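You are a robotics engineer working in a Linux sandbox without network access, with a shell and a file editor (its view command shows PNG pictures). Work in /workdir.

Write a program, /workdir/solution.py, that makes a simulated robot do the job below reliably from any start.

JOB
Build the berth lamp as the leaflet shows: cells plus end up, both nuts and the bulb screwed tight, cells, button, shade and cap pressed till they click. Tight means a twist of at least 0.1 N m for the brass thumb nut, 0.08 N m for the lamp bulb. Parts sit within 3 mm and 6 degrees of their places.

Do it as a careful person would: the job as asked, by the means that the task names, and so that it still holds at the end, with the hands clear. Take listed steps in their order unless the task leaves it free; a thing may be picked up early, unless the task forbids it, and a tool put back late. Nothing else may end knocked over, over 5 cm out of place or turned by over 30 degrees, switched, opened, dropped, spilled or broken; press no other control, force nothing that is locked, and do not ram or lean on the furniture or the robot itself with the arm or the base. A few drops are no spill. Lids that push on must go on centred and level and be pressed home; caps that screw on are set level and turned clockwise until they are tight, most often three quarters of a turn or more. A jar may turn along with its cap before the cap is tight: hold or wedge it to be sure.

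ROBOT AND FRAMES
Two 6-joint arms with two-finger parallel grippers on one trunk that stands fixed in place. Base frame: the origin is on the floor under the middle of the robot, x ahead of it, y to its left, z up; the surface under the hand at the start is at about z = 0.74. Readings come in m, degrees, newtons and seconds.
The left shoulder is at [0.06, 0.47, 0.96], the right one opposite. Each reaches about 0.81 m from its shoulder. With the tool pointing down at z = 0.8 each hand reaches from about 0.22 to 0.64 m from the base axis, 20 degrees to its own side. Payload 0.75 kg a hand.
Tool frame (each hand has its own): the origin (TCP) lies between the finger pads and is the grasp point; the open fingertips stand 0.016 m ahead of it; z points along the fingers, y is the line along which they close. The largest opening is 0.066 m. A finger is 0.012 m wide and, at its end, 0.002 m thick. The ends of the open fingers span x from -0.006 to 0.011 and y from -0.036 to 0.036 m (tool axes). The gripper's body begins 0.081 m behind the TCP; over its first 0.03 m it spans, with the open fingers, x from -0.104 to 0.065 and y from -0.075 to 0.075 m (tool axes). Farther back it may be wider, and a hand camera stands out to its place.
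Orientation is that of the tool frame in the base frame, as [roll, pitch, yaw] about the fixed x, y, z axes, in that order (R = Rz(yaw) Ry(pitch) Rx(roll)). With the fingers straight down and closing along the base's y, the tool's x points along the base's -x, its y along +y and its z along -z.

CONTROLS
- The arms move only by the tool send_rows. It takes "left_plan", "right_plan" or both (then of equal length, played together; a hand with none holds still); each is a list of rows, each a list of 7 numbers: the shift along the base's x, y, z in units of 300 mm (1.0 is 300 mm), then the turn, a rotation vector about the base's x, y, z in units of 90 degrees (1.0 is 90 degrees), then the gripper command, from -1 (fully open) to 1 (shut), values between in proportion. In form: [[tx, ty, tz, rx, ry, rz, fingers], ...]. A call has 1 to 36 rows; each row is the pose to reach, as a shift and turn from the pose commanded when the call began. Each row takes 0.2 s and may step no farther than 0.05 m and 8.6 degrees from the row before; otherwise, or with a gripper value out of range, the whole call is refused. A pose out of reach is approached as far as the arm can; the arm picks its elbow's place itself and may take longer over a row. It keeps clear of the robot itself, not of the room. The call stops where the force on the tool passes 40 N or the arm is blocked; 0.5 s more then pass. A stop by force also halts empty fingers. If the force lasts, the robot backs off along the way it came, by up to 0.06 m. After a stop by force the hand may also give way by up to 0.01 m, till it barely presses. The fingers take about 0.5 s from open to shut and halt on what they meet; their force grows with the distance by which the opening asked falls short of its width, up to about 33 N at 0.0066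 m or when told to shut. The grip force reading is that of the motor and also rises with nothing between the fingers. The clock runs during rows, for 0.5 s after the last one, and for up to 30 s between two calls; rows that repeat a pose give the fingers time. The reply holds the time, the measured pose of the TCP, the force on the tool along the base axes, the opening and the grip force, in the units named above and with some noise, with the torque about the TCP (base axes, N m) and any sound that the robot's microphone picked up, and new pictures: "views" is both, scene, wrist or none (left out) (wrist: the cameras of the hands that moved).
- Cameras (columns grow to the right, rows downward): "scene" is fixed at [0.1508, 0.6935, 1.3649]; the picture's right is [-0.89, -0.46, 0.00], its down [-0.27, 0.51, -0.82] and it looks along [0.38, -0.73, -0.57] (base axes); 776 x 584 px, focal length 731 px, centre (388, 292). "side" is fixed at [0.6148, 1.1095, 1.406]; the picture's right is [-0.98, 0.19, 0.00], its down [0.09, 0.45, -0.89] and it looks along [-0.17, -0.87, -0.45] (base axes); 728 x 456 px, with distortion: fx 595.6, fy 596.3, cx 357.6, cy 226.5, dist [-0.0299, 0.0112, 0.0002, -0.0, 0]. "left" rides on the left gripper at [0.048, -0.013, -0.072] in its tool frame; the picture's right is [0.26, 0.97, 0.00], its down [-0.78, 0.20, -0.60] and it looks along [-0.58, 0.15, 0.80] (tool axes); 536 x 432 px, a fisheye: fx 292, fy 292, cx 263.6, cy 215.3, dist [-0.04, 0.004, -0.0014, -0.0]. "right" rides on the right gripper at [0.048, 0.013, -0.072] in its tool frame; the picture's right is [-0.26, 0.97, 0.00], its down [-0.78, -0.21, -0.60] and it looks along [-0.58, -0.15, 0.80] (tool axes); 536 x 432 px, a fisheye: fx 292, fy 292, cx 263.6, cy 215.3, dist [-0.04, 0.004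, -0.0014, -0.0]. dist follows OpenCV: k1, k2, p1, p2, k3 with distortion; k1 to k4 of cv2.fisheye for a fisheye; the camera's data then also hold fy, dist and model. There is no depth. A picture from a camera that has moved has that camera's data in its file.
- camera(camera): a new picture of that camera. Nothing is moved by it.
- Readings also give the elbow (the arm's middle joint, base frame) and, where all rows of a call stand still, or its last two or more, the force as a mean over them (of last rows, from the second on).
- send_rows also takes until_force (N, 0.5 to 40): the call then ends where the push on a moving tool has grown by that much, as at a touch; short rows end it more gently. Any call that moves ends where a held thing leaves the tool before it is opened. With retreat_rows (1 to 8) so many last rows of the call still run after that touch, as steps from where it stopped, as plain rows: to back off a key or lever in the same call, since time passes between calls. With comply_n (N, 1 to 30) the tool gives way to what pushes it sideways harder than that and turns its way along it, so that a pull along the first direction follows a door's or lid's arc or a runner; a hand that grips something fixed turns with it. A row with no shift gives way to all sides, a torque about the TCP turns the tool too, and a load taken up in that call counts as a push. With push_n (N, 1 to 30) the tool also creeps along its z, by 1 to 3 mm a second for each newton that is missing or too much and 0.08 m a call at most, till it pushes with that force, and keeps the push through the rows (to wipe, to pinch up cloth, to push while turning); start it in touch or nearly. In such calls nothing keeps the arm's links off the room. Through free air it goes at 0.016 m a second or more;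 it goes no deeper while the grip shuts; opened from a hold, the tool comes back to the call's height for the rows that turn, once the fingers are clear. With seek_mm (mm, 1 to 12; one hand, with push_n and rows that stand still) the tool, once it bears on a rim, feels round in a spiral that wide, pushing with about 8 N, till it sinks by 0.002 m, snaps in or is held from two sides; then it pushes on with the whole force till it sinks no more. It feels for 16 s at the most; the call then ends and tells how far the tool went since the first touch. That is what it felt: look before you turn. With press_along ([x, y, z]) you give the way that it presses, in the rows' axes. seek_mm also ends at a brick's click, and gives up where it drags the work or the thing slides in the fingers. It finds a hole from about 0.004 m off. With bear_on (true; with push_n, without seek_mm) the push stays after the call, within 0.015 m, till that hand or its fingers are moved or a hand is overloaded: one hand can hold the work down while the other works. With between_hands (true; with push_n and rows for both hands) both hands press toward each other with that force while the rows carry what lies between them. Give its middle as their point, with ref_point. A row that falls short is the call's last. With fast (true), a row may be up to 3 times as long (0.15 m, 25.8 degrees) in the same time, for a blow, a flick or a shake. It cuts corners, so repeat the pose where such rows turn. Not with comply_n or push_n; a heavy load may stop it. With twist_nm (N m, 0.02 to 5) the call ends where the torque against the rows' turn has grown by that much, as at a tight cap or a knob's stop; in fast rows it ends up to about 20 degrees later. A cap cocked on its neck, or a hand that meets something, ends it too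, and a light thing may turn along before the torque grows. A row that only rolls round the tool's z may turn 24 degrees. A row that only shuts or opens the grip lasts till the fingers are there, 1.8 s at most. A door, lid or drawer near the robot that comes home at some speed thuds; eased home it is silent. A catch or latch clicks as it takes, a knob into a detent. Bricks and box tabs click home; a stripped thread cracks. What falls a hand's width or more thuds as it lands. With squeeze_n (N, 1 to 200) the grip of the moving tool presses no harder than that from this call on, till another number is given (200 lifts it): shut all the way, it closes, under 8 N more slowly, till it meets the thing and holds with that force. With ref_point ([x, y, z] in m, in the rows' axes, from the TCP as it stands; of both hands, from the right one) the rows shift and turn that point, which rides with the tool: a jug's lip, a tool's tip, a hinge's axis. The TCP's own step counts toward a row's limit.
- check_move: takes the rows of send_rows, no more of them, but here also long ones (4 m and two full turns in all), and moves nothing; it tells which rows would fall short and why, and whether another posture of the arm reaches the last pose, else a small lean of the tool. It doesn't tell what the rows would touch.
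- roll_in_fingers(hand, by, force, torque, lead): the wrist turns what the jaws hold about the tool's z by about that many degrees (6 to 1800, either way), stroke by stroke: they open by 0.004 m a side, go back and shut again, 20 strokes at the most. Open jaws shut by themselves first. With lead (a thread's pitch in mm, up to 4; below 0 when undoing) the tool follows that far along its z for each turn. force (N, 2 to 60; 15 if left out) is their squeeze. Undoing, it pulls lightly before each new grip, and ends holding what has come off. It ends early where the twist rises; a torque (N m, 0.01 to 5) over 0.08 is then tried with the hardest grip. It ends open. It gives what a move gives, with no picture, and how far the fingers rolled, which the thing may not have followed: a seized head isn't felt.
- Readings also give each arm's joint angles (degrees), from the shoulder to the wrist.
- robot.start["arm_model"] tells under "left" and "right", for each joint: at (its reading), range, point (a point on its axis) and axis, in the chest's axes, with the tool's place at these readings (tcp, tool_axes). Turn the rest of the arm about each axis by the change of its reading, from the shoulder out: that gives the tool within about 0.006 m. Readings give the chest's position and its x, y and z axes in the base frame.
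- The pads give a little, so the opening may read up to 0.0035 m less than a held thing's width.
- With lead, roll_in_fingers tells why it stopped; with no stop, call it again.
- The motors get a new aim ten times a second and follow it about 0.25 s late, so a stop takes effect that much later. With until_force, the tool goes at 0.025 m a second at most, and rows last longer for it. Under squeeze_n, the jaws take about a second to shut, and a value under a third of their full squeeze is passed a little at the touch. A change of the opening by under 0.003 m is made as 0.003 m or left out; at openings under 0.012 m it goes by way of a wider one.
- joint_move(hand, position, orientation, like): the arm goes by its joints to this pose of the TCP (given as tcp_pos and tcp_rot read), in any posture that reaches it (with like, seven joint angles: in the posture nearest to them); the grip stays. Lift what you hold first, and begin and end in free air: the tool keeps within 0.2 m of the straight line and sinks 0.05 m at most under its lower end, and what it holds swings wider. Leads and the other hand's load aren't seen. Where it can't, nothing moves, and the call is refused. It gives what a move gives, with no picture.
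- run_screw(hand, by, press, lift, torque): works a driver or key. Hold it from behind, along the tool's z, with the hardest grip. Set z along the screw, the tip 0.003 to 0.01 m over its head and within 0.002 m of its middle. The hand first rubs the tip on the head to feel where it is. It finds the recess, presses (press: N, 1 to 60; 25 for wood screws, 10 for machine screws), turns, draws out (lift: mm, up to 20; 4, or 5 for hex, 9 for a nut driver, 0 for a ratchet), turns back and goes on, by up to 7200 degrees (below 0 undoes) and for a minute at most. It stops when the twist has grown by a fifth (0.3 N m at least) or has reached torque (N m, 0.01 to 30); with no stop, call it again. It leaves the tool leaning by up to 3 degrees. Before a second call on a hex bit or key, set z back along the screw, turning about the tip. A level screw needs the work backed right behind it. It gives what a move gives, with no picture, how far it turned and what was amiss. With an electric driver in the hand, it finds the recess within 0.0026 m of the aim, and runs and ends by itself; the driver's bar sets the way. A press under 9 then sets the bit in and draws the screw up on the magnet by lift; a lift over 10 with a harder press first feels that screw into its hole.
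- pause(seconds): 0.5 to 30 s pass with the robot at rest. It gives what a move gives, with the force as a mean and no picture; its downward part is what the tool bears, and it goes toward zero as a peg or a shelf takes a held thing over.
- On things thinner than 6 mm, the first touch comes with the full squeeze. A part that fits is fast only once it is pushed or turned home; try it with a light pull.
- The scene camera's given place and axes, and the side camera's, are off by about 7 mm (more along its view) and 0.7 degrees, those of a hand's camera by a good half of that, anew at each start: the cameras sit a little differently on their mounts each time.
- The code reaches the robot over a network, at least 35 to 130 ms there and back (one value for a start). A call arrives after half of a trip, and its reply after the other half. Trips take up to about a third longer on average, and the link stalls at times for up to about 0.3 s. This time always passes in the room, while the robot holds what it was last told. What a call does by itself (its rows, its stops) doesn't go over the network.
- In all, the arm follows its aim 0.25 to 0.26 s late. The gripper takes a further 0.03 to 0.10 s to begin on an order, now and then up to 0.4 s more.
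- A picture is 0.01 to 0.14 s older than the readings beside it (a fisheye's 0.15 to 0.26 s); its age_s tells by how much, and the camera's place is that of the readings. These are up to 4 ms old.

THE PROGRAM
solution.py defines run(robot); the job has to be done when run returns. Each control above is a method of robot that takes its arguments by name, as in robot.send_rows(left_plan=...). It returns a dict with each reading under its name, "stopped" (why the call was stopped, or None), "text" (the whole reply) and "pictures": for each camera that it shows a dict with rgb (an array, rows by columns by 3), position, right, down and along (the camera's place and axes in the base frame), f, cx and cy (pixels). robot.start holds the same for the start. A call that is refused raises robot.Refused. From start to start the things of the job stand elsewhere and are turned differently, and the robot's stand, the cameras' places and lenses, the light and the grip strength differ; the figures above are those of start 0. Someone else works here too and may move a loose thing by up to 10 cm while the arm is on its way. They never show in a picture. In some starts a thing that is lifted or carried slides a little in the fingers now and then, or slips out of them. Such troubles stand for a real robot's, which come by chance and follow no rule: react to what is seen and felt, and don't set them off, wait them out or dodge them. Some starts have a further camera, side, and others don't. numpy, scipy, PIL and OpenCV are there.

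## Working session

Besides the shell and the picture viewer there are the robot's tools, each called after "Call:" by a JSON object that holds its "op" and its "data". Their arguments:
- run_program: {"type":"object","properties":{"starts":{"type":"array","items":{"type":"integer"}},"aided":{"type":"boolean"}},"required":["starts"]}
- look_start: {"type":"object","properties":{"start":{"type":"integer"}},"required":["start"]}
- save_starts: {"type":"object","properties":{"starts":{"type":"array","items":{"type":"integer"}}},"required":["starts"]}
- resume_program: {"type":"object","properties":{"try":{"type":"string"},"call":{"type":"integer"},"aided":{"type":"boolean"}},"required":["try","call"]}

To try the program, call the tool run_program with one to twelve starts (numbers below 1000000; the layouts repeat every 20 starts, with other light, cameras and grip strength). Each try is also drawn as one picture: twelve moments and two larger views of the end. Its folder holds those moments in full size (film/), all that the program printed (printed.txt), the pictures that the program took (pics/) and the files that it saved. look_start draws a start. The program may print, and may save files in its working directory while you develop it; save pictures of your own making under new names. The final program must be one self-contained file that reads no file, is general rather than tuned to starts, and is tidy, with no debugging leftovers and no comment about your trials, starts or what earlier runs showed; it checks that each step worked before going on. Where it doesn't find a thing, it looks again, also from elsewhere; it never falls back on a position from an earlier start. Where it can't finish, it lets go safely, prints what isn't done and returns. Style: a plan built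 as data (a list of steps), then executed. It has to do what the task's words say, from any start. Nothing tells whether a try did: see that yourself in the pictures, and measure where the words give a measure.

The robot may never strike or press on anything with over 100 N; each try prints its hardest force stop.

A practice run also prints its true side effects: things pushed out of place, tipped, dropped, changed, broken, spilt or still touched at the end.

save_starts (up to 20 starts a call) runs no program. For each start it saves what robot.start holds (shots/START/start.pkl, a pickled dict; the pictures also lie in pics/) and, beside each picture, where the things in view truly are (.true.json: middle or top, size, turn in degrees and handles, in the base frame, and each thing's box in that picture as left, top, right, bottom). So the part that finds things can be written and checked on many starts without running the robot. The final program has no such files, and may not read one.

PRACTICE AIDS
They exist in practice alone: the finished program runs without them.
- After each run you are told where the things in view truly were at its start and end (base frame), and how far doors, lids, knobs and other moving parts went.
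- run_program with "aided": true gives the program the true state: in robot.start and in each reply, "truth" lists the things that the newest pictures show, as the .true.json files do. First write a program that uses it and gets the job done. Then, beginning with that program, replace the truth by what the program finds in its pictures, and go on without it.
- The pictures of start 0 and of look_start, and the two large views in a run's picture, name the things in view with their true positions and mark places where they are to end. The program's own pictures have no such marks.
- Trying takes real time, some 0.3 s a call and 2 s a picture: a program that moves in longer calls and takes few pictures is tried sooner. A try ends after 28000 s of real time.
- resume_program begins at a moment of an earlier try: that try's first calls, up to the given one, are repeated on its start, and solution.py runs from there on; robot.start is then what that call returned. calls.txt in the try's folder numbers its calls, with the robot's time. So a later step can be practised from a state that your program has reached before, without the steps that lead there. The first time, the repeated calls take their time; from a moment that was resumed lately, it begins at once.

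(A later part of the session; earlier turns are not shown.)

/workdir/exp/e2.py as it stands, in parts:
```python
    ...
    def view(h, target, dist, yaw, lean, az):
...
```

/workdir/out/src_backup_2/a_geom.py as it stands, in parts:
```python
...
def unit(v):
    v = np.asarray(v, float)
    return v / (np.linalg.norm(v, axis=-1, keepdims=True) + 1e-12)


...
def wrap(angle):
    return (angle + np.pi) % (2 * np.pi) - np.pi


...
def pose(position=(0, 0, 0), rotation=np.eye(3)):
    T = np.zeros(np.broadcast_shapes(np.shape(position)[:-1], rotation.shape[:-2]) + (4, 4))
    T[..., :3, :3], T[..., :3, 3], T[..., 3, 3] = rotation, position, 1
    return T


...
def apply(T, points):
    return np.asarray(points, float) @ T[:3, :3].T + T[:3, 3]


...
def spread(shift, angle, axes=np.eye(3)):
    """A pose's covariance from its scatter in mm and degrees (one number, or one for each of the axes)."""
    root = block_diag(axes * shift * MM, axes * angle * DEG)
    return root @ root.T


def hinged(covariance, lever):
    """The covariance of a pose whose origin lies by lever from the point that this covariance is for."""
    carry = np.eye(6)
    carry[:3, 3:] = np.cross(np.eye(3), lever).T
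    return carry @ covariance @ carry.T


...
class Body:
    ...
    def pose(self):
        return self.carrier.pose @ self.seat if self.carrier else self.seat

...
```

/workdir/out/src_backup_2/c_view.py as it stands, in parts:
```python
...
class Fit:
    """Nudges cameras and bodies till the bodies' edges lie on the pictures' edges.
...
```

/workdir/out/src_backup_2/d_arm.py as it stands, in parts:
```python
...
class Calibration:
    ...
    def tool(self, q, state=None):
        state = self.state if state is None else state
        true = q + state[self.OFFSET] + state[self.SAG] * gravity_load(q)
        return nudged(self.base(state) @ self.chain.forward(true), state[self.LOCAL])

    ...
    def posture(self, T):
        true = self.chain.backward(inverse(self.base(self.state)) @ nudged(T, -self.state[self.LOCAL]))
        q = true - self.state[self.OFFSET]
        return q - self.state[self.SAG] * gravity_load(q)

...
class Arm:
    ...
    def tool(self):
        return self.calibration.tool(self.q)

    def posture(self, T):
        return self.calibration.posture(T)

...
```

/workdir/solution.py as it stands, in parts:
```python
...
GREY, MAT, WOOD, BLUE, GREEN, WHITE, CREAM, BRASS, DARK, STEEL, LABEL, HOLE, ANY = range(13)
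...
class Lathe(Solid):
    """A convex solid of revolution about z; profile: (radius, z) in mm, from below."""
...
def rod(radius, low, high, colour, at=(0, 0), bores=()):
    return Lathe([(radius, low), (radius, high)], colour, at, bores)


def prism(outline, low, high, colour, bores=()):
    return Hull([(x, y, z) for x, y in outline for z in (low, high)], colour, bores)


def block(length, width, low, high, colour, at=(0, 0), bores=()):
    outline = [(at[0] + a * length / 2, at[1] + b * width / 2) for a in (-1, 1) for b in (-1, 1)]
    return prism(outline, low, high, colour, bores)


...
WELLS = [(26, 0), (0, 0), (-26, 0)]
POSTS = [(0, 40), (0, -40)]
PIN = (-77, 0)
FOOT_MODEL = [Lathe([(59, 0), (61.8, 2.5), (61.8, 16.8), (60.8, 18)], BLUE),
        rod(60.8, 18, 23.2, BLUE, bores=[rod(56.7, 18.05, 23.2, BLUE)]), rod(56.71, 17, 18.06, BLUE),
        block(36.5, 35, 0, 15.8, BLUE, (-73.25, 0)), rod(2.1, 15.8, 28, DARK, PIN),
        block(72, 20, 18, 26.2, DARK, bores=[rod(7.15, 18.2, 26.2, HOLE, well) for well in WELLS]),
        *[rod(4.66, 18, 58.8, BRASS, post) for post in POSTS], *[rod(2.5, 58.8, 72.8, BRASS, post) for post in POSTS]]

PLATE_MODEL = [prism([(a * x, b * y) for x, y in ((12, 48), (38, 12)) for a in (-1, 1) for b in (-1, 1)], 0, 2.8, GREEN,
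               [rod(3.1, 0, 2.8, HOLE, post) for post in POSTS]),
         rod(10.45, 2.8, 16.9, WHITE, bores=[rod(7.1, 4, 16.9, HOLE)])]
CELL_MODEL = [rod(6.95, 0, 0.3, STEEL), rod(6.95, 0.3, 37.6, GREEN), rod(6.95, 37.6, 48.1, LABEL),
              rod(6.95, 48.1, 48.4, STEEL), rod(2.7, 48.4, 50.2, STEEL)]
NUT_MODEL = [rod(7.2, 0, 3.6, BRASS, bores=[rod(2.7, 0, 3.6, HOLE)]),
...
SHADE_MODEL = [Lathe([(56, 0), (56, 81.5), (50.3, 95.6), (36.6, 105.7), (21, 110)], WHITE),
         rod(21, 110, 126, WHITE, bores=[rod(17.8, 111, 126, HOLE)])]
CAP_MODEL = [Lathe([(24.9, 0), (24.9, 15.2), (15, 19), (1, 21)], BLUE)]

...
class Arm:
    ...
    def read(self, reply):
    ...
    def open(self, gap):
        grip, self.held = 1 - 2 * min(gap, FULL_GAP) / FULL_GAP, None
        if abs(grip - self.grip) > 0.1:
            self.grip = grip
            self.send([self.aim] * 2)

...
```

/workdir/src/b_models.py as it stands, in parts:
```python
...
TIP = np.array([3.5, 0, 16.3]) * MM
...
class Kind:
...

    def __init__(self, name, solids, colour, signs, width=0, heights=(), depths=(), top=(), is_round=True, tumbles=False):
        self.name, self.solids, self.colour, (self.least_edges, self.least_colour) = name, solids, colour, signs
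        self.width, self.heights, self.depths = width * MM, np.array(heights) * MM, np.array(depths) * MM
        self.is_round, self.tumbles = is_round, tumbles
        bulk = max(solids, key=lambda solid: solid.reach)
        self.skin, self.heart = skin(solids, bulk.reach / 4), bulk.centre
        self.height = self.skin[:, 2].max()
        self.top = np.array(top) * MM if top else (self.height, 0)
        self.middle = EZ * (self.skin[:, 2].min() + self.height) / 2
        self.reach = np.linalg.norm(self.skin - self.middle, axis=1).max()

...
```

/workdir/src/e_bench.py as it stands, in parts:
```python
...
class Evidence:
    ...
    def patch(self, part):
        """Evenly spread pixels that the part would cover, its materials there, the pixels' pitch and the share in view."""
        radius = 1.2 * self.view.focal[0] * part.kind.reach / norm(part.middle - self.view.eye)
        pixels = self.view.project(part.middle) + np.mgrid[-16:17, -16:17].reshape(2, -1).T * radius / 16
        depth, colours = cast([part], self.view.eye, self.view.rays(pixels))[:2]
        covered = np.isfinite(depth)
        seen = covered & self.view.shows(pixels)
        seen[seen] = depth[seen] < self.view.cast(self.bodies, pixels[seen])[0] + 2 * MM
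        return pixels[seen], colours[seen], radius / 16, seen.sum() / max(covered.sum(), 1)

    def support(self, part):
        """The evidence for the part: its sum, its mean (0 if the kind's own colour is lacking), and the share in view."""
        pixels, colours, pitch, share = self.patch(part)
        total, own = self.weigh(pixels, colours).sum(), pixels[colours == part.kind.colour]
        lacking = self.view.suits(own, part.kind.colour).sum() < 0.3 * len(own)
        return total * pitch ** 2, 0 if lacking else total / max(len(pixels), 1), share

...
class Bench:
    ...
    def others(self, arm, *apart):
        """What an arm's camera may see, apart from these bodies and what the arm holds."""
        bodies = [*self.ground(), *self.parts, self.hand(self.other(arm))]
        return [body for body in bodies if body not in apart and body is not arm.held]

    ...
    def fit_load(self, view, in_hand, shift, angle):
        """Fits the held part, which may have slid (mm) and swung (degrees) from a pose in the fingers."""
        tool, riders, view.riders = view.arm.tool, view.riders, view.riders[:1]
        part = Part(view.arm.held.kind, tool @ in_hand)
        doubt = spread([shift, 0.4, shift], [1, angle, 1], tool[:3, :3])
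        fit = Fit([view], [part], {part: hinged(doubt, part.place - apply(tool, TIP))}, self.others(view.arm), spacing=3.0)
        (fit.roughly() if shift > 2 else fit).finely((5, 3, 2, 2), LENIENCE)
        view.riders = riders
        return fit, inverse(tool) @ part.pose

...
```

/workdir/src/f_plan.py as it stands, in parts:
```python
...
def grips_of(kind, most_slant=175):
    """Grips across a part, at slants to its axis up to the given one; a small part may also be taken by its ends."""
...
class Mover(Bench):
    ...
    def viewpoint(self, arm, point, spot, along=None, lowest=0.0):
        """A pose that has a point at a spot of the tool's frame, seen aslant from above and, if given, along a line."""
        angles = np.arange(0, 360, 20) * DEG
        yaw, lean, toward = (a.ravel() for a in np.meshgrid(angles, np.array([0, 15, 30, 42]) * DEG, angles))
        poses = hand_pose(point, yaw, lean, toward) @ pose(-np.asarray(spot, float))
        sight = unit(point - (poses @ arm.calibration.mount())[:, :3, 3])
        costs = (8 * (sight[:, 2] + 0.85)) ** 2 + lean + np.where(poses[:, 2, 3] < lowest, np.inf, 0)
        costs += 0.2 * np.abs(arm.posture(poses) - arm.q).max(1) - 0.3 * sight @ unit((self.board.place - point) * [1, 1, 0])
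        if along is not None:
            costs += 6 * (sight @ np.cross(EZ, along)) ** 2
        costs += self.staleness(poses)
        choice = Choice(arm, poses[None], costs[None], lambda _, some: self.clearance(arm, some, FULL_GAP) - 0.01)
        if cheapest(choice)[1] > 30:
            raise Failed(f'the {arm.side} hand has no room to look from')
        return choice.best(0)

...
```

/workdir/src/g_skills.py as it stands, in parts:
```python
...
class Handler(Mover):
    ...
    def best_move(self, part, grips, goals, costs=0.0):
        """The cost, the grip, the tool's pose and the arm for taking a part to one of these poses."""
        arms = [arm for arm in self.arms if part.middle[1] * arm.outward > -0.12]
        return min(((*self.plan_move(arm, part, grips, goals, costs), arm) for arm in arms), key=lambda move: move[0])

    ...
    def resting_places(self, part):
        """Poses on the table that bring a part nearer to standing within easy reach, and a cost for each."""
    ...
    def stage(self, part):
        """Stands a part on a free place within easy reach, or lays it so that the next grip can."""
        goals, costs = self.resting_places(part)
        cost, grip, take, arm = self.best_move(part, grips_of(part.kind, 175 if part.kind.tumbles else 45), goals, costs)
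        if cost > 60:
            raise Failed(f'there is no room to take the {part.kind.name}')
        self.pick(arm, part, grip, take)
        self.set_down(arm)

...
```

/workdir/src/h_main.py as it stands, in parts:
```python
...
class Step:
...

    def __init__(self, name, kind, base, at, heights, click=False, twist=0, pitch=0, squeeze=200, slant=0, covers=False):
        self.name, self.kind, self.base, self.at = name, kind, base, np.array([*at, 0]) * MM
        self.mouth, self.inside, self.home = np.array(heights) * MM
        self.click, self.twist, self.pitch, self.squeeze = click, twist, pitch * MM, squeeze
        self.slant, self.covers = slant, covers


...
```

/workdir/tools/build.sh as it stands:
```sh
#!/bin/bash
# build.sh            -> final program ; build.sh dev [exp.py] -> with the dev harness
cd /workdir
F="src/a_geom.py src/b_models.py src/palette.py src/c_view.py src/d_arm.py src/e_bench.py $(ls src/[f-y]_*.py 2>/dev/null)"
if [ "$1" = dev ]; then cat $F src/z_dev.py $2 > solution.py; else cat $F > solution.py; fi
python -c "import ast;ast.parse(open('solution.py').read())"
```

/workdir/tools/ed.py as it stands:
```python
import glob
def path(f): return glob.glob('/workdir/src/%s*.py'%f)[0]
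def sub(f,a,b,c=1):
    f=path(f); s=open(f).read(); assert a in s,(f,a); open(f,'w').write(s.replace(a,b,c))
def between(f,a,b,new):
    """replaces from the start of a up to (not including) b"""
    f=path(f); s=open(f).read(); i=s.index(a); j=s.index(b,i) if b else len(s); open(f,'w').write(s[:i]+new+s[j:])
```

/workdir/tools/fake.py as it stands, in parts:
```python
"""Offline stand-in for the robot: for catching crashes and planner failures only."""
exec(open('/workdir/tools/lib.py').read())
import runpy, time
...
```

```bash
cd /workdir && cat src/a_geom.py
```

```text
"""Builds the berth lamp with two arms, guided by pictures and by touch.

Every part has a solid model. Fitting the models' edges to the pictures tells where the
parts are, and also where the hands truly are, which the motors report only roughly.
"""
import copy
import functools
import itertools

import cv2
import numpy as np
from scipy.linalg import block_diag
from scipy.spatial import ConvexHull
from scipy.spatial.transform import Rotation

MM = 0.001
DEG = np.pi / 180
EX, EY, EZ = np.eye(3)


# ---------------------------------------------------------------- poses

def unit(v):
    v = np.asarray(v, float)
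    return v / (np.linalg.norm(v, axis=-1, keepdims=True) + 1e-12)


def norm(v):
    return float(np.linalg.norm(v))


def turn(vector):
    return cv2.Rodrigues(np.asarray(vector, float))[0]


def turn_vector(matrix):
    sine = (matrix - matrix.T)[[2, 0, 1], [1, 2, 0]] / 2
    cosine = (np.trace(matrix) - 1) / 2
    if cosine < -0.9:
        return Rotation.from_matrix(matrix).as_rotvec()
    return sine * (np.arctan2(norm(sine), cosine) / (norm(sine) + 1e-30))


def turn_onto(a, b):
    """The least turn that takes direction a to direction b."""
    a, b = unit(a), unit(b)
    axis = np.cross(a, b)
    if norm(axis) < 1e-9 and a @ b < 0:
        axis = 1e-9 * unit(np.cross(a, EX if abs(a[0]) < 0.9 else EY))
    return turn(axis / max(norm(axis), 1e-15) * np.arctan2(norm(axis), a @ b))


def angle_between(a, b):
    return float(np.arccos(np.clip(unit(a) @ unit(b), -1, 1)))


def wrap(angle):
    return (angle + np.pi) % (2 * np.pi) - np.pi


def heading(angle):
    return np.array([np.cos(angle), np.sin(angle), 0.0])


def azimuth(v):
    return float(np.arctan2(v[1], v[0]))


def about(axis, angles):
    """Turns about a coordinate axis (0, 1 or 2) by each of these angles."""
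    i, j = (axis + 1) % 3, (axis + 2) % 3
    R = np.zeros(np.shape(angles) + (3, 3))
    R[..., axis, axis] = 1
    R[..., i, i] = R[..., j, j] = np.cos(angles)
    R[..., j, i] = np.sin(angles)
    R[..., i, j] = -np.sin(angles)
    return R


def pose(position=(0, 0, 0), rotation=np.eye(3)):
    T = np.zeros(np.broadcast_shapes(np.shape(position)[:-1], rotation.shape[:-2]) + (4, 4))
    T[..., :3, :3], T[..., :3, 3], T[..., 3, 3] = rotation, position, 1
    return T


def inverse(T):
    return np.linalg.inv(T)


def apply(T, points):
    return np.asarray(points, float) @ T[:3, :3].T + T[:3, 3]


def shifted(T, by):
    return pose(T[..., :3, 3] + by, T[..., :3, :3])


def nudged(T, step):
    """T after a shift and a turn about its own origin, both in the parent's axes."""
    T = np.array(T)
    T[..., :3, :3] = turn(step[3:]) @ T[..., :3, :3]
    T[..., :3, 3] += step[:3]
    return T


def difference(A, B):
    """The step that nudges B into A."""
    return np.r_[A[:3, 3] - B[:3, 3], turn_vector(A[:3, :3] @ B[:3, :3].T)]


def spread(shift, angle, axes=np.eye(3)):
    """A pose's covariance from its scatter in mm and degrees (one number, or one for each of the axes)."""
    root = block_diag(axes * shift * MM, axes * angle * DEG)
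    return root @ root.T


def hinged(covariance, lever):
    """The covariance of a pose whose origin lies by lever from the point that this covariance is for."""
    carry = np.eye(6)
    carry[:3, 3:] = np.cross(np.eye(3), lever).T
    return carry @ covariance @ carry.T


# ---------------------------------------------------------------- solids

GREY, MAT, WOOD, BLUE, GREEN, WHITE, CREAM, BRASS, DARK, STEEL, LABEL, HOLE, ANY = range(13)


def slab_span(origin, direction, low, high):
    d = np.where(np.abs(direction) < 1e-12, 1e-12, direction)
    a, b = (low - origin) / d, (high - origin) / d
    return np.minimum(a, b), np.maximum(a, b)


class Solid:
    def moved(self, by):
        twin = copy.copy(self)
        twin.at, twin.centre, twin.bores = self.at + by, self.centre + by, [bore.moved(by) for bore in self.bores]
        return twin


class Lathe(Solid):
    """A convex solid of revolution about z; profile: (radius, z) in mm, from below."""

    def __init__(self, profile, colour, at=(0, 0), bores=()):
        self.profile = np.array(profile, float) * MM
        self.at = np.array([at[0], at[1], 0.0]) * MM
        self.colour, self.bores = colour, bores
        radii, heights = self.profile.T
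        self.slopes = np.diff(radii) / np.diff(heights)
        self.centre = self.at + EZ * (heights[0] + heights[-1]) / 2
        self.reach = float(np.hypot(radii, heights - self.centre[2]).max())

    def span(self, origin, rays):
        """Where rays enter and leave the solid, and the normal where they enter."""
        o = origin - self.at
        near, far = np.full(len(rays), np.inf), np.full(len(rays), -np.inf)
        normal = np.zeros((len(rays), 3))
        flat, across = (rays[:, :2] ** 2).sum(1), rays[:, :2] @ o[:2]
        for (r0, z0), (_, z1), k in zip(self.profile, self.profile[1:], self.slopes):
            s0, s1 = slab_span(o[2], rays[:, 2], z0, z1)
            r, rate = r0 + k * (o[2] - z0), k * rays[:, 2]
            a, b, c = flat - rate ** 2, across - r * rate, o[:2] @ o[:2] - r * r
            a = np.where(np.abs(a) < 1e-12, 1e-12, a)
            root = b * b - a * c
            t0, t1 = (-b - np.sqrt(np.abs(root))) / a, (-b + np.sqrt(np.abs(root))) / a
            t0 = np.where((a < 0) & (rate < 0), -np.inf, t0)
            t1 = np.where((a < 0) & (rate > 0), np.inf, t1)
            enter, leave = np.maximum(t0, s0), np.minimum(t1, s1)
            hit = (enter < leave) & (root > 0)
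            first = hit & (enter < near)
            near[first], far[hit] = enter[first], np.maximum(far, leave)[hit]
            side = unit(np.c_[unit(o[:2] + rays[first, :2] * enter[first, None]), np.full(first.sum(), -k)])
            normal[first] = np.where((t0 > s0)[first, None], side, -np.sign(rays[first, 2:]) * EZ)
        return near, far, normal

    def distance(self, points):
        """How far points lie outside the solid, at the least."""
        r, z = np.hypot(*(points - self.at)[:, :2].T), points[:, 2] - self.at[2]
        sides = [(r - r0 - k * (z - z0)) / np.hypot(1, k) for (r0, z0), k in zip(self.profile, self.slopes)]
        return np.max([self.profile[0, 1] - z, z - self.profile[-1, 1], *sides], 0)

    def skin(self, spacing):
        radii, heights = self.profile.T
        levels = np.linspace(heights[0], heights[-1], int(np.ptp(heights) / spacing) + 2)
        return np.vstack([self.circle(np.interp(z, heights, radii), z, spacing)[0] for z in levels])

    def circle(self, r, z, spacing):
        count = int(np.clip(2 * np.pi * r / spacing, 12, 90))
        angles = (np.arange(count) + 0.5) * 2 * np.pi / count
        out = np.c_[np.cos(angles), np.sin(angles), np.zeros(count)]
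        return self.at + r * out + z * EZ, np.cross(EZ, out), out

    def edges(self, eye, spacing):
        """Points and tangents of the outline and of the sharp edges, as seen from eye."""
        found = []
        last = len(self.profile) - 1
        for i in range(last + 1):
            points, tangents, out = self.circle(*self.profile[i], spacing)
            below = -EZ if i == 0 else out - self.slopes[i - 1] * EZ
            above = EZ if i == last else out - self.slopes[i] * EZ
            found.append((points, tangents, np.any([((eye - points) * n).sum(1) > 0 for n in (below, above)], 0)))
        o = eye - self.at
        for (r0, z0), (r1, z1), k in zip(self.profile, self.profile[1:], self.slopes):
            cosine = (r0 + k * (o[2] - z0)) / (np.hypot(o[0], o[1]) + 1e-9)
            for sign in (-1, 1):
                out = heading(azimuth(o) + sign * np.arccos(np.clip(cosine, -1, 1)))
                found.append(line_points(self.at + r0 * out + z0 * EZ, self.at + r1 * out + z1 * EZ,
                                         spacing, abs(cosine) < 1))
        return found


def line_points(a, b, spacing, keep):
    count = int(np.clip(round(norm(b - a) / spacing), 1, 70))
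    points = a + (b - a) * ((np.arange(count) + 0.5) / count)[:, None]
    return points, np.tile(unit(b - a), (count, 1)), np.full(count, keep)


class Hull(Solid):
    """A convex solid with flat faces; corners in mm."""

    def __init__(self, corners, colour, bores=()):
        self.corners = np.array(corners, float) * MM
        self.colour, self.bores, self.at = colour, bores, np.zeros(3)
        hull = ConvexHull(self.corners)
        self.planes = np.unique(hull.equations.round(7), axis=0)
        self.centre = (self.corners.min(0) + self.corners.max(0)) / 2
        self.reach = float(np.linalg.norm(self.corners - self.centre, axis=1).max())
        self.triangles, lines = self.corners[hull.simplices], {}
        for i, (face, others) in enumerate(zip(hull.simplices, hull.neighbors)):
            for k, j in enumerate(others):
                normals = hull.equations[[i, j], :3]
                if normals[0] @ normals[1] < 0.9995:
                    lines[tuple(sorted(np.delete(face, k)))] = normals
        self.lines = sorted(lines.items())

    def span(self, origin, rays):
        rate = rays @ self.planes[:, :3].T
        rate[np.abs(rate) < 1e-12] = 1e-12
        t = -(self.planes[:, :3] @ (origin - self.at) + self.planes[:, 3]) / rate
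        entries = np.where(rate < 0, t, -np.inf)
        near, far = entries.max(1), np.where(rate > 0, t, np.inf).min(1)
        return np.where(near < far, near, np.inf), far, self.planes[entries.argmax(1), :3]

    def distance(self, points):
        return ((points - self.at) @ self.planes[:, :3].T + self.planes[:, 3]).max(1)

    def skin(self, spacing):
        random, found = np.random.default_rng(0), [self.corners]
        found += [line_points(*self.corners[list(ends)], spacing, True)[0] for ends, _ in self.lines]
        for a, b, c in self.triangles:
            found.append(random.dirichlet([2, 2, 2], int(norm(np.cross(b - a, c - a)) / 2 / spacing ** 2)) @ [a, b, c])
        return np.vstack(found) + self.at

    def edges(self, eye, spacing):
        corners = self.corners + self.at
        return [line_points(corners[i], corners[j], spacing, (normals @ (eye - corners[i]) > 0).any())
                for (i, j), normals in self.lines]


def rod(radius, low, high, colour, at=(0, 0), bores=()):
    return Lathe([(radius, low), (radius, high)], colour, at, bores)


def prism(outline, low, high, colour, bores=()):
    return Hull([(x, y, z) for x, y in outline for z in (low, high)], colour, bores)


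def block(length, width, low, high, colour, at=(0, 0), bores=()):
    outline = [(at[0] + a * length / 2, at[1] + b * width / 2) for a in (-1, 1) for b in (-1, 1)]
    return prism(outline, low, high, colour, bores)


def solid_edges(solids, eye, spacing):
    """Points, tangents, a may-be-seen flag and the solid's id along all edges of these solids."""
    found = []
    for solid in solids:
        edges = solid.edges(eye, spacing)
        for bore in solid.bores:
            edges += [(*bore.circle(*end, spacing)[:2], True) for end in bore.profile[[0, -1]]]
        found += [(p, t, np.broadcast_to(keep, len(p)), np.full(len(p), id(solid))) for p, t, keep in edges]
    return [np.concatenate(column) for column in zip(*found)]


def cast(bodies, eye, rays):
    """What rays from eye meet first: range, colour, upward part of the normal, body's index, solid's id."""
    depth, colour, upward = np.full(len(rays), np.inf), np.full(len(rays), ANY), np.zeros(len(rays))
    owner, which = np.full(len(rays), -1), np.zeros(len(rays), np.int64)
    for number, body in enumerate(bodies):
        origin, local = apply(inverse(body.pose), eye), rays @ body.pose[:3, :3]
        for solid in body.solids:
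            towards = solid.centre - origin
            along = local @ towards
            index = np.flatnonzero((towards @ towards - along ** 2 < solid.reach ** 2) & (along > -solid.reach))
            if not len(index):
                continue
            near, far, normal = solid.span(origin, local[index])
            shade, up = np.full(len(index), solid.colour), normal @ body.pose[2, :3]
            for bore in solid.bores:
                enter, leave, _ = bore.span(origin, local[index])
                inside = np.isfinite(near) & (enter <= near + 1e-6) & (leave > near)
                near = np.where(inside, np.where(leave < far - 1e-6, leave, np.inf), near)
                shade[inside], up[inside] = bore.colour, 0
            first = (near > 0) & (near < depth[index])
            index = index[first]
            depth[index], colour[index], upward[index] = near[first], shade[first], up[first]
            owner[index], which[index] = number, id(solid)
    return depth, colour, upward, owner, which


class Body:
    """Solids at a pose. A body that has a carrier moves with it, and its seat is its pose on that."""

    def __init__(self, solids, at):
        self.solids, self.seat, self.carrier = solids, at, None

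    @property
    def pose(self):
        return self.carrier.pose @ self.seat if self.carrier else self.seat

    @pose.setter
    def pose(self, T):
        self.seat = inverse(self.carrier.pose) @ T if self.carrier else T

    def ride_on(self, carrier):
        T, self.carrier = self.pose, carrier
        self.pose = T

    def moves_with(self, other):
        return self is other or bool(self.carrier) and self.carrier.moves_with(other)

    @property
    def place(self):
        return self.pose[:3, 3]

    def distance(self, points, limit):
        """How far points lie from the body, as far as that is under limit."""
        local, least = apply(inverse(self.pose), points), np.full(len(points), limit)
        for solid in self.solids:
            near = np.flatnonzero(((local - solid.centre) ** 2).sum(1) < (solid.reach + limit) ** 2)
            if len(near):
                distance = solid.distance(local[near])
                for bore in solid.bores:
                    distance = np.maximum(distance, bore.profile[0, 0] - np.hypot(*(local[near] - bore.at)[:, :2].T))
                least[near] = np.minimum(least[near], distance)
        return least


def skin(solids, spacing):
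    return np.vstack([solid.skin(spacing) for solid in solids])
```

```bash
cd /workdir && cat src/c_view.py
```

```text
# ---------------------------------------------------------------- pictures

def colour_features(rgb):
    """Red and blue against green, and brightness against the board's grey, all as logarithms."""
    logs = np.log(np.maximum(rgb, 0) + 0.06)
    return np.stack([logs[..., 0] - logs[..., 1], logs[..., 2] - logs[..., 1], logs.max(-1)], -1)


def palette_table():
    """How well each of 64 by 64 by 64 white-balanced colours suits each material, and then its absence (0 to 1)."""
    levels = (np.arange(64, dtype=np.float32) / 44) ** 2
    features = colour_features(np.stack(np.meshgrid(levels, levels, levels, indexing='ij'), -1).reshape(-1, 3))
    odds = np.zeros((ANY + 1, len(features)), np.float32)
    for colour, middle, scatter in PALETTE:
        away = (((features - np.float32(middle)) / np.float32(scatter)) ** 2).sum(1)
        np.maximum(odds[colour], 1 / (1 + (away / 7) ** 3), out=odds[colour])
    odds[ANY] = 1
    return np.vstack([odds, 1 - odds])


ODDS, ALL_BUT = palette_table(), ANY + 1


class View:
    """One picture with its lens and the camera's pose."""

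    def __init__(self, picture, grey=None):
        self.rgb = np.asarray(picture['rgb'], np.float32)
        self.size = np.array(self.rgb.shape[1::-1])
        self.focal = np.array([picture['f'], picture.get('fy', picture['f'])])
        self.middle = np.array([picture['cx'], picture['cy']])
        self.fisheye = picture.get('model') == 'fisheye'
        self.bend = np.asarray(picture.get('dist', [0, 0]), float)[:4 if self.fisheye else 2]
        axes = np.array([picture['right'], picture['down'], picture['along']]).T
        self.pose = pose(picture['position'], Rotation.from_matrix(axes).as_matrix())
        self.riders = []
        self.balance(np.array([1, 1.03, 1]) * (135 if self.fisheye else 112) if grey is None else grey)

    def balance(self, grey):
        self.grey = np.asarray(grey, np.float32)
        self.image = cv2.GaussianBlur(self.rgb, (0, 0), 0.6) / self.grey
        levels = np.minimum(np.sqrt(self.image) * 44 + 0.5, 63).astype(np.int32)
        self.codes = levels[..., 0] << 12 | levels[..., 1] << 6 | levels[..., 2]

    def grid(self, pitch):
        pixels = np.mgrid[pitch // 2:self.size[0]:pitch, pitch // 2:self.size[1]:pitch].reshape(2, -1).T
        return pixels[self.shows(pixels)]

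    def rebalance(self, bodies):
        """Sets the white balance by where the board's top and the table should show."""
        pixels = self.grid(14)
        colours = self.cast(bodies, pixels)[1]
        greys = self.rgb[pixels[:, 1], pixels[:, 0]] / np.where((colours == MAT)[:, None], MAT_TO_GREY, 1) + 1
        away = np.abs(colour_features(greys / self.grey) * [1, 1, 0.25]).max(1)
        usable = np.isin(colours, (GREY, MAT)) & (away < 0.15)
        if usable.sum() > 20:
            greys = greys[usable]
            self.balance(np.median(greys / greys[:, 1:2], 0) * np.median(greys[:, 1]))

    @property
    def eye(self):
        return self.pose[:3, 3]

    def stretch(self, r):
        return 1 + sum(k * r ** (2 * i + 2) for i, k in enumerate(self.bend))

    def project(self, points):
        local = apply(inverse(self.pose), points)
        off = np.hypot(local[..., 0], local[..., 1]) + 1e-12
        angle = np.minimum(np.arctan2(off, local[..., 2]), 1.4 if self.fisheye else 1.0)
        r = angle if self.fisheye else np.tan(angle)
        return local[..., :2] * (r * self.stretch(r) / off)[..., None] * self.focal + self.middle

    def rays(self, pixels):
        flat = (np.asarray(pixels, float) - self.middle) / self.focal
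        r = seen = np.linalg.norm(flat, axis=-1, keepdims=True) + 1e-12
        for _ in range(6):
            r = seen / self.stretch(r)
        angle = r if self.fisheye else np.arctan(r)
        return np.concatenate([flat / seen * np.sin(angle), np.cos(angle)], -1) @ self.pose[:3, :3].T

    def on_level(self, pixels, z):
        """Where the rays of these pixels pass the height z."""
        rays = self.rays(pixels)
        return self.eye + rays * ((z - self.eye[2]) / np.minimum(rays[..., 2:], -1e-3))

    def shows(self, pixels, margin=3):
        inside = ((pixels >= margin) & (pixels <= self.size - 1 - margin)).all(-1)
        if self.fisheye:
            inside &= np.linalg.norm(pixels - self.middle, axis=-1) < 1.05 * self.focal[0] - margin
        return inside

    def suits(self, pixels, colours):
        """How well the picture suits these materials at these pixels."""
        x, y = (np.clip(np.rint(pixels[..., k]), 0, self.size[k] - 1).astype(int) for k in (0, 1))
        return ODDS[colours, self.codes[y, x]]

    def cast(self, bodies, pixels):
        riders = [Body(rider.solids, self.pose @ rider.pose) for rider in self.riders]
        return cast(list(bodies) + riders, self.eye, self.rays(pixels))


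class Outline:
    """The edges of some bodies that a view should show, and the materials on their two sides."""

    SIDE = 1.3

    def __init__(self, view, bodies, others=(), spacing=6.0):
        self.view, self.bodies = view, bodies
        found = []
        for number, body in enumerate(bodies):
            eye = apply(inverse(body.pose), view.eye)
            nearest = max(min(norm(s.centre - eye) for s in body.solids), 0.05)
            p, t, keep, solid = solid_edges(body.solids, eye, max(spacing * nearest / view.focal[0], 1.2 * MM))
            found.append((apply(body.pose, p[keep]), t[keep] @ body.pose[:3, :3].T, np.full(keep.sum(), number),
                          solid[keep]))
        points, tangents, owner, solid = (np.concatenate(column) for column in zip(*found))
        pixels = view.project(points)
        along = view.project(points + 1e-4 * tangents) - pixels
        keep = view.shows(pixels, 4)
        points, pixels, owner, solid = points[keep], pixels[keep], owner[keep], solid[keep]
        normals = unit(along[keep]) @ np.array([[0, 1], [-1, 0]])
        distance = np.linalg.norm(points - view.eye, axis=1)
        sides = np.concatenate([pixels - self.SIDE * normals, pixels + self.SIDE * normals])
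        depth, colour, upward, met, which = (a.reshape(2, -1) for a in view.cast([*bodies, *others], sides))
        behind = depth > distance - 1.5 * MM - 4 * distance / view.focal[0]
        own = (which == solid) & (met == owner)
        seen = own.any(0) & (own | behind).all(0) & behind.any(0) & ~((colour == ANY) & (met >= 0)).any(0)
        colour = np.where(met < 0, ALL_BUT + colour[::-1], colour)
        rise = np.where(colour[0] == colour[1], np.round(upward[1] - upward[0]), 0)
        keep = seen & ((colour[0] != colour[1]) | (rise != 0))
        self.owner, self.normals = owner[keep], normals[keep]
        self.colours, self.rise = colour[:, keep], np.sign(rise[keep])
        self.local = points[keep]
        for number, body in enumerate(bodies):
            self.local[self.owner == number] = apply(inverse(body.pose), self.local[self.owner == number])

    def keep(self, index):
        self.owner, self.normals, self.rise = self.owner[index], self.normals[index], self.rise[index]
        self.local, self.colours = self.local[index], self.colours[:, index]

    def points(self):
        poses = np.array([body.pose for body in self.bodies])[self.owner]
        return np.einsum('nij,nj->ni', poses[:, :3, :3], self.local) + poses[:, :3, 3]

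    def linearise(self, movers):
        """The edge pixels, and how they move (x, y by 6 numbers a mover) as the movers are nudged."""
        points = self.points()
        pixels = self.view.project(points)
        slope = np.stack([self.view.project(points + 1e-5 * axis) - pixels for axis in np.eye(3)], -1) / 1e-5
        rates = np.zeros((len(points), 2, 6 * len(movers)))
        for k, mover in enumerate(movers):
            share = -np.ones(len(points)) if mover is self.view else np.array(
                [body.moves_with(mover) for body in self.bodies], float)[self.owner]
            lever = (points - mover.pose[:3, 3])[:, None]
            rates[:, :, 6 * k:6 * k + 6] = share[:, None, None] * np.concatenate([slope, np.cross(lever, slope)], -1)
        return pixels, rates

    def agreement(self, pixels, side):
        """How well the materials beside these pixels suit the edges."""
        before = self.view.suits(pixels - side * self.normals, self.colours[0])
        return before * self.view.suits(pixels + side * self.normals, self.colours[1])

    def search(self, pixels, reach, lenience=0.0):
        """Looks across each edge for the step between its materials: its offset and a trust in it.

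        A step between other colours gets the share lenience of the trust.
        """
        steps = np.arange(-reach - 2, reach + 2.01, 0.5)
        line = (pixels + steps[:, None, None] * self.normals).astype(np.float32)
        rgb = cv2.remap(self.view.image, line[..., 0], line[..., 1], cv2.INTER_LINEAR, borderMode=cv2.BORDER_REPLICATE)
        change = rgb[5:-3] - rgb[3:-5]
        slope = np.linalg.norm(change, axis=-1)
        contrast = slope / (0.15 + rgb[4:-4].max(-1))
        suits = self.view.suits(line[:-8], self.colours[0]) * self.view.suits(line[8:], self.colours[1])
        suits = np.maximum(suits, lenience) * (change.sum(-1) * self.rise >= 0)
        peak = (slope >= np.roll(slope, 1, 0)) & (slope >= np.roll(slope, -1, 0))
        peak[[0, -1]] = False
        trust = peak * suits * contrast ** 2 / (contrast ** 2 + 0.06 ** 2)
        best = (trust * np.sqrt(contrast) / (1 + (steps[4:-4, None] / reach) ** 2)).argmax(0)
        best, column = np.clip(best, 1, len(slope) - 2), np.arange(len(pixels))
        a, b, c = (slope[best + k, column] for k in (-1, 0, 1))
        fine = np.clip(0.5 * (a - c) / np.minimum(a - 2 * b + c, -1e-6), -0.5, 0.5)
        return steps[4:-4][best] + 0.5 * fine, trust[best, column]


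class Fit:
    """Nudges cameras and bodies till the bodies' edges lie on the pictures' edges.

    free maps each view or body that may move to the covariance of its pose.
    """

    EDGE_NOISE = 1.2

    def __init__(self, views, bodies, free, others=(), spacing=6.0):
        self.views, self.bodies, self.others, self.spacing = views, bodies, others, spacing
        self.movers = list(free)
        self.first = [mover.pose.copy() for mover in self.movers]
        self.prior = np.zeros((6 * len(free),) * 2)
        for k, covariance in enumerate(free.values()):
            self.prior[6 * k:6 * k + 6, 6 * k:6 * k + 6] = covariance + 1e-12 * np.eye(6)
        self.evidence = np.zeros_like(self.prior)
        self.hits, self.edges = np.zeros(len(bodies)), np.zeros(len(bodies))

    def outlines(self):
        outlines = [Outline(view, self.bodies, self.others, self.spacing) for view in self.views]
        return [outline for outline in outlines if len(outline.owner)]

    def offset(self):
        return np.concatenate([difference(m.pose, T) for m, T in zip(self.movers, self.first)])

    def nudge(self, step):
        for k, mover in enumerate(self.movers):
            mover.pose = nudged(mover.pose, step[6 * k:6 * k + 6])

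    def move_to(self, poses):
        for mover, T in zip(self.movers, poses):
            mover.pose = T

    def undo(self):
        self.move_to(self.first)

    def roughly(self, draws=700, rounds=5):
        """Draws poses from the prior, and again around the best ones, by the materials alone."""
        random = np.random.default_rng(1)
        samples = []
        for outline in self.outlines():
            outline.keep(random.permutation(np.flatnonzero(outline.rise == 0))[:250])
            samples.append((outline, *outline.linearise(self.movers)))
        if not sum(len(pixels) for _, pixels, _ in samples):
            return self
        root = np.linalg.cholesky(self.prior)
        elite = np.zeros((1, len(root)))
        for k in range(rounds):
            width = 1.2 * 0.5 ** k
            trials = elite[random.integers(len(elite), size=draws)] + width * random.normal(size=(draws, len(root)))
            trials = np.vstack([elite, trials])
            score = -0.3 * (trials ** 2).sum(1)
            for outline, pixels, rates in samples:
                moved = pixels + np.einsum('nij,mj->mni', rates @ root, trials, optimize=True)
                score += sum(outline.agreement(moved, side).sum(1) for side in (2, 2 + 8 * width / 1.2))
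            elite = trials[np.argsort(-score)[:12]]
        self.nudge(root @ elite[0])
        return self

    def finely(self, reaches=(8, 5, 3, 2), lenience=0.0):
        for k, reach in enumerate(reaches):
            if k % 2 == 0 or k == len(reaches) - 1:
                outlines = self.outlines()
            found = []
            for outline in outlines:
                pixels, rates = outline.linearise(self.movers)
                found.append((np.einsum('ni,nij->nj', outline.normals, rates),
                              *outline.search(pixels, reach, lenience), outline.owner))
            if not found:
                return self
            rows, offsets, trust, owner = map(np.concatenate, zip(*found))
            step, information = np.zeros(len(self.prior)), np.linalg.inv(self.prior)
            for scale in np.geomspace(reach, max(0.22 * reach, 0.5), 6):
                weight = trust / (1 + ((offsets - rows @ step) / scale) ** 2) ** 2
                self.evidence = (rows.T * weight) @ rows / self.EDGE_NOISE ** 2
                pull = (rows.T * weight) @ offsets / self.EDGE_NOISE ** 2 - information @ self.offset()
                step = np.linalg.solve(self.evidence + information, pull)
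            self.nudge(step)
        good = (trust > 0.25) & (np.abs(offsets - rows @ step) < 1.0)
        self.hits = np.bincount(owner, good, len(self.bodies))
        self.edges = np.bincount(owner, minlength=len(self.bodies))
        return self

    @property
    def share(self):
        """The share of the edges that the pictures confirm."""
        return self.hits.sum() / max(self.edges.sum(), 10)

    def covariance(self, mover):
        k = 6 * self.movers.index(mover)
        return np.linalg.inv(self.evidence + np.linalg.inv(self.prior))[k:k + 6, k:k + 6]
```

```bash
cd /workdir && export OPENBLAS_NUM_THREADS=1 && python - <<'E'
exec(open('/workdir/tools/ed.py').read())
between('b','FOOT_MODEL = [','CELL_MODEL','''FOOT_MODEL = [Lathe([(59, 0), (61.8, 2.5), (61.8, 16.8), (60.8, 18)], BLUE),
              rod(60.8, 18, 23.2, BLUE, bores=[rod(56.7, 18.05, 23.2, BLUE)]), rod(56.71, 17, 18.06, BLUE),
              block(36.5, 35, 0, 15.8, BLUE, (-73.25, 0)), rod(2.1, 15.8, 28, DARK, PIN),
              block(72, 20, 18, 26.2, DARK, bores=[rod(7.15, 18.2, 26.2, HOLE, well) for well in WELLS]),
              *[rod(4.66, 18, 58.8, BRASS, post) for post in POSTS],
              *[rod(2.5, 58.8, 72.8, BRASS, post) for post in POSTS]]

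PLATE_MODEL = [prism([(a * x, b * y) for x, y in ((12, 48), (38, 12)) for a in (-1, 1) for b in (-1, 1)], 0, 2.8, GREEN,
                     [rod(3.1, 0, 2.8, HOLE, post) for post in POSTS]),
               rod(10.45, 2.8, 16.9, WHITE, bores=[rod(7.1, 4, 16.9, HOLE)])]
''')
sub('b','''WHITE),
         rod(21, 110''','''WHITE),
               rod(21, 110''')
E
tools/build.sh; python - <<'E'
import re,ast
s=open('/workdir/solution.py').read()
for i,l in enumerate(s.split('\n'),1):
    if len(l)>120: print(i,len(l),l.strip()[:110])
t=ast.parse(s)
names=[n.name for n in ast.walk(t) if isinstance(n,(ast.FunctionDef,ast.ClassDef))]+[x.id for n in t.body if isinstance(n,ast.Assign) for tg in n.targets for x in ast.walk(tg) if isinstance(x,ast.Name)]
attrs={n.attr for n in ast.walk(t) if isinstance(n,ast.Attribute) and isinstance(n.ctx,ast.Store)}
loads={n.attr for n in ast.walk(t) if isinstance(n,ast.Attribute) and isinstance(n.ctx,ast.Load)}|{n.id for n in ast.walk(t) if isinstance(n,ast.Name) and isinstance(n.ctx,ast.Load)}
print('unused',[n for n in set(names)|attrs if n not in loads])
print(len(s.split('\n')))
E
grep -n "wrap(\|turn_onto" tools/fake*.py src/z_dev.py | cut -c1-80
```

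```text
429 122 def __init__(self, name, solids, colour, signs, width=0, heights=(), depths=(), top=(), is_round=True, tumbles
1222 123 """Evenly spread pixels that the part would cover, its materials there, the pixels' pitch and the share in vie
1232 122 """The evidence for the part: its sum, its mean (0 if the kind's own colour is lacking), and the share in view
1394 123 fit = Fit([view], [part], {part: hinged(doubt, part.place - apply(tool, TIP))}, self.others(view.arm), spacing
1673 121 """Goes straight up till there is room, across by the joints as high as it takes, and straight down to a pose.
1705 125 costs += 0.2 * np.abs(arm.posture(poses) - arm.q).max(1) - 0.3 * sight @ unit((self.board.place - point) * [1,
1725 122 takes, take_costs, grips = takes.reshape(-1, 1, 4, 4), take_costs.reshape(-1, 1), np.repeat(grips, len(spins))
1901 121 cost, grip, take, arm = self.best_move(part, grips_of(part.kind, 175 if part.kind.tumbles else 45), goals, cos
2002 121 def __init__(self, name, kind, base, at, heights, click=False, twist=0, pitch=0, squeeze=200, slant=0, covers=
unused ['turn_onto', 'run', 'wrap']
2247
tools/fake_hooks.py:10:    p.pose=p.kind.resting(turn_onto(z,goal)@R,*p.middle[:
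```

```bash
cd /workdir && export OPENBLAS_NUM_THREADS=1 && python - <<'E'
exec(open('/workdir/tools/ed.py').read())
s=open('src/a_geom.py').read(); i=s.index('def turn_onto'); j=s.index('def angle_between')
open('tools/lib.py','a').write('\n'+s[i:j]+'def wrap(angle):\n    return (angle + np.pi) % (2 * np.pi) - np.pi\n')
between('a','def turn_onto','def angle_between','')
between('a','def wrap(','def heading','')
sub('b',"heights=(), depths=(), top=(), is_round=True, tumbles=False):","heights=(), depths=(), top=(),\n                 is_round=True, tumbles=False):")
sub('e',"Evenly spread pixels that the part would cover, its materials there, the pixels' pitch and the share in view.","Evenly spread pixels that the part would cover, its materials there, their pitch and the share in view.")
sub('e',"The evidence for the part: its sum, its mean (0 if the kind's own colour is lacking), and the share in view.","The evidence for the part: its sum, its mean (0 if its own colour is lacking), and the share in view.")
sub('e','''        doubt = spread([shift, 0.4, shift], [1, angle, 1], tool[:3, :3])
        fit = Fit([view], [part], {part: hinged(doubt, part.place - apply(tool, TIP))}, self.others(view.arm), spacing=3.0)
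''','''        doubt = hinged(spread([shift, 0.4, shift], [1, angle, 1], tool[:3, :3]), part.place - apply(tool, TIP))
        fit = Fit([view], [part], {part: doubt}, self.others(view.arm), spacing=3.0)
''')
sub('f',"Goes straight up till there is room, across by the joints as high as it takes, and straight down to a pose.","Goes straight up till there is room, across by the joints as high as it takes, and down to a pose.")
sub('f','''        costs += 0.2 * np.abs(arm.posture(poses) - arm.q).max(1) - 0.3 * sight @ unit((self.board.place - point) * [1, 1, 0])
''','''        costs += 0.2 * np.abs(arm.posture(poses) - arm.q).max(1)
        costs -= 0.3 * sight @ unit((self.board.place - point) * [1, 1, 0])
''')
sub('f','''            takes, take_costs, grips = takes.reshape(-1, 1, 4, 4), take_costs.reshape(-1, 1), np.repeat(grips, len(spins))
''','''            takes, take_costs = takes.reshape(-1, 1, 4, 4), take_costs.reshape(-1, 1)
            grips = np.repeat(grips, len(spins))
''')
sub('g','''        goals, costs = self.resting_places(part)
        cost, grip, take, arm = self.best_move(part, grips_of(part.kind, 175 if part.kind.tumbles else 45), goals, costs)
''','''        grips = grips_of(part.kind, 175 if part.kind.tumbles else 45)
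        cost, grip, take, arm = self.best_move(part, grips, *self.resting_places(part))
''')
sub('h',"click=False, twist=0, pitch=0, squeeze=200, slant=0, covers=False):","click=False, twist=0, pitch=0,\n                 squeeze=200, slant=0, covers=False):")
E
tools/build.sh dev && (python tools/fake.py 15 > out/f15.txt 2>&1 & python tools/fake.py 19 > out/f19.txt 2>&1; wait); tail -n 22 out/f15.txt out/f19.txt | cut -c1-150; grep -n "lamp foot" out/fake15/detail.txt | cut -c1-150
```

```text
==> out/f15.txt <==
[95 163s] foot [334.98   3.96 740.  ] [(533, -20, 0, 0)]
[126 209s] far cell 8.0
[158 253s] middle cell 8.0
[211 341s] near cell 8.0
[240 378s] contact plate 58.8
[333 507s]    twist 0.24
[336 511s] left nut 61.6
[427 643s]    twist 0.21
[430 647s] right nut 61.6
[525 790s]    twist 0.22
[528 794s] bulb 4.8
[561 843s] button 17.5
[614 925s] shade 18.0
[644 969s] cap 116.0
The lamp is built.
fake time 974, pictures 120, real 73

==> out/f19.txt <==
[77 123s] foot [337.12  42.44 740.  ] [(533, 30, 0, 0)]
[129 210s] far cell 8.0
[178 283s] middle cell 8.0
[230 365s] near cell 8.0
[261 403s] contact plate 58.8
[373 560s]    twist 0.23
[376 564s] left nut 61.6
[492 732s]    twist 0.24
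[495 736s] right nut 61.6
[588 882s]    twist 0.23
[591 886s] bulb 4.8
[621 928s] button 17.5
[664 990s] shade 18.0
[695 1042s] cap 116.0
The lamp is built.
fake time 1048, pictures 131, real 90
10:[26 50s] inspect lamp foot True [599.22 -26.48 788.4 ] tilt 0 moved [0.07 0.01 0.01]
32:[60 117s] shut on lamp foot right tcp [522.98 -26.17 775.01] F [0 0 0] gap 35.1 {}
38:[78 139s] shut on lamp foot right tcp [532.95 -28.84 787.74] F [0 0 0] gap 20.0 {}
```

```bash
cd /workdir
tail -n 5 solution.py | cut -c1-100
```

```text
    return [(*((np.array(t['centre']) * 1000 - o) @ R).round().astype(int).tolist(), t['tilt'], int(


def true_foot():
    return [(*(np.array(t['centre'][:2]) * 1000).round().astype(int).tolist(), int(t['yaw']) + 90, t
```

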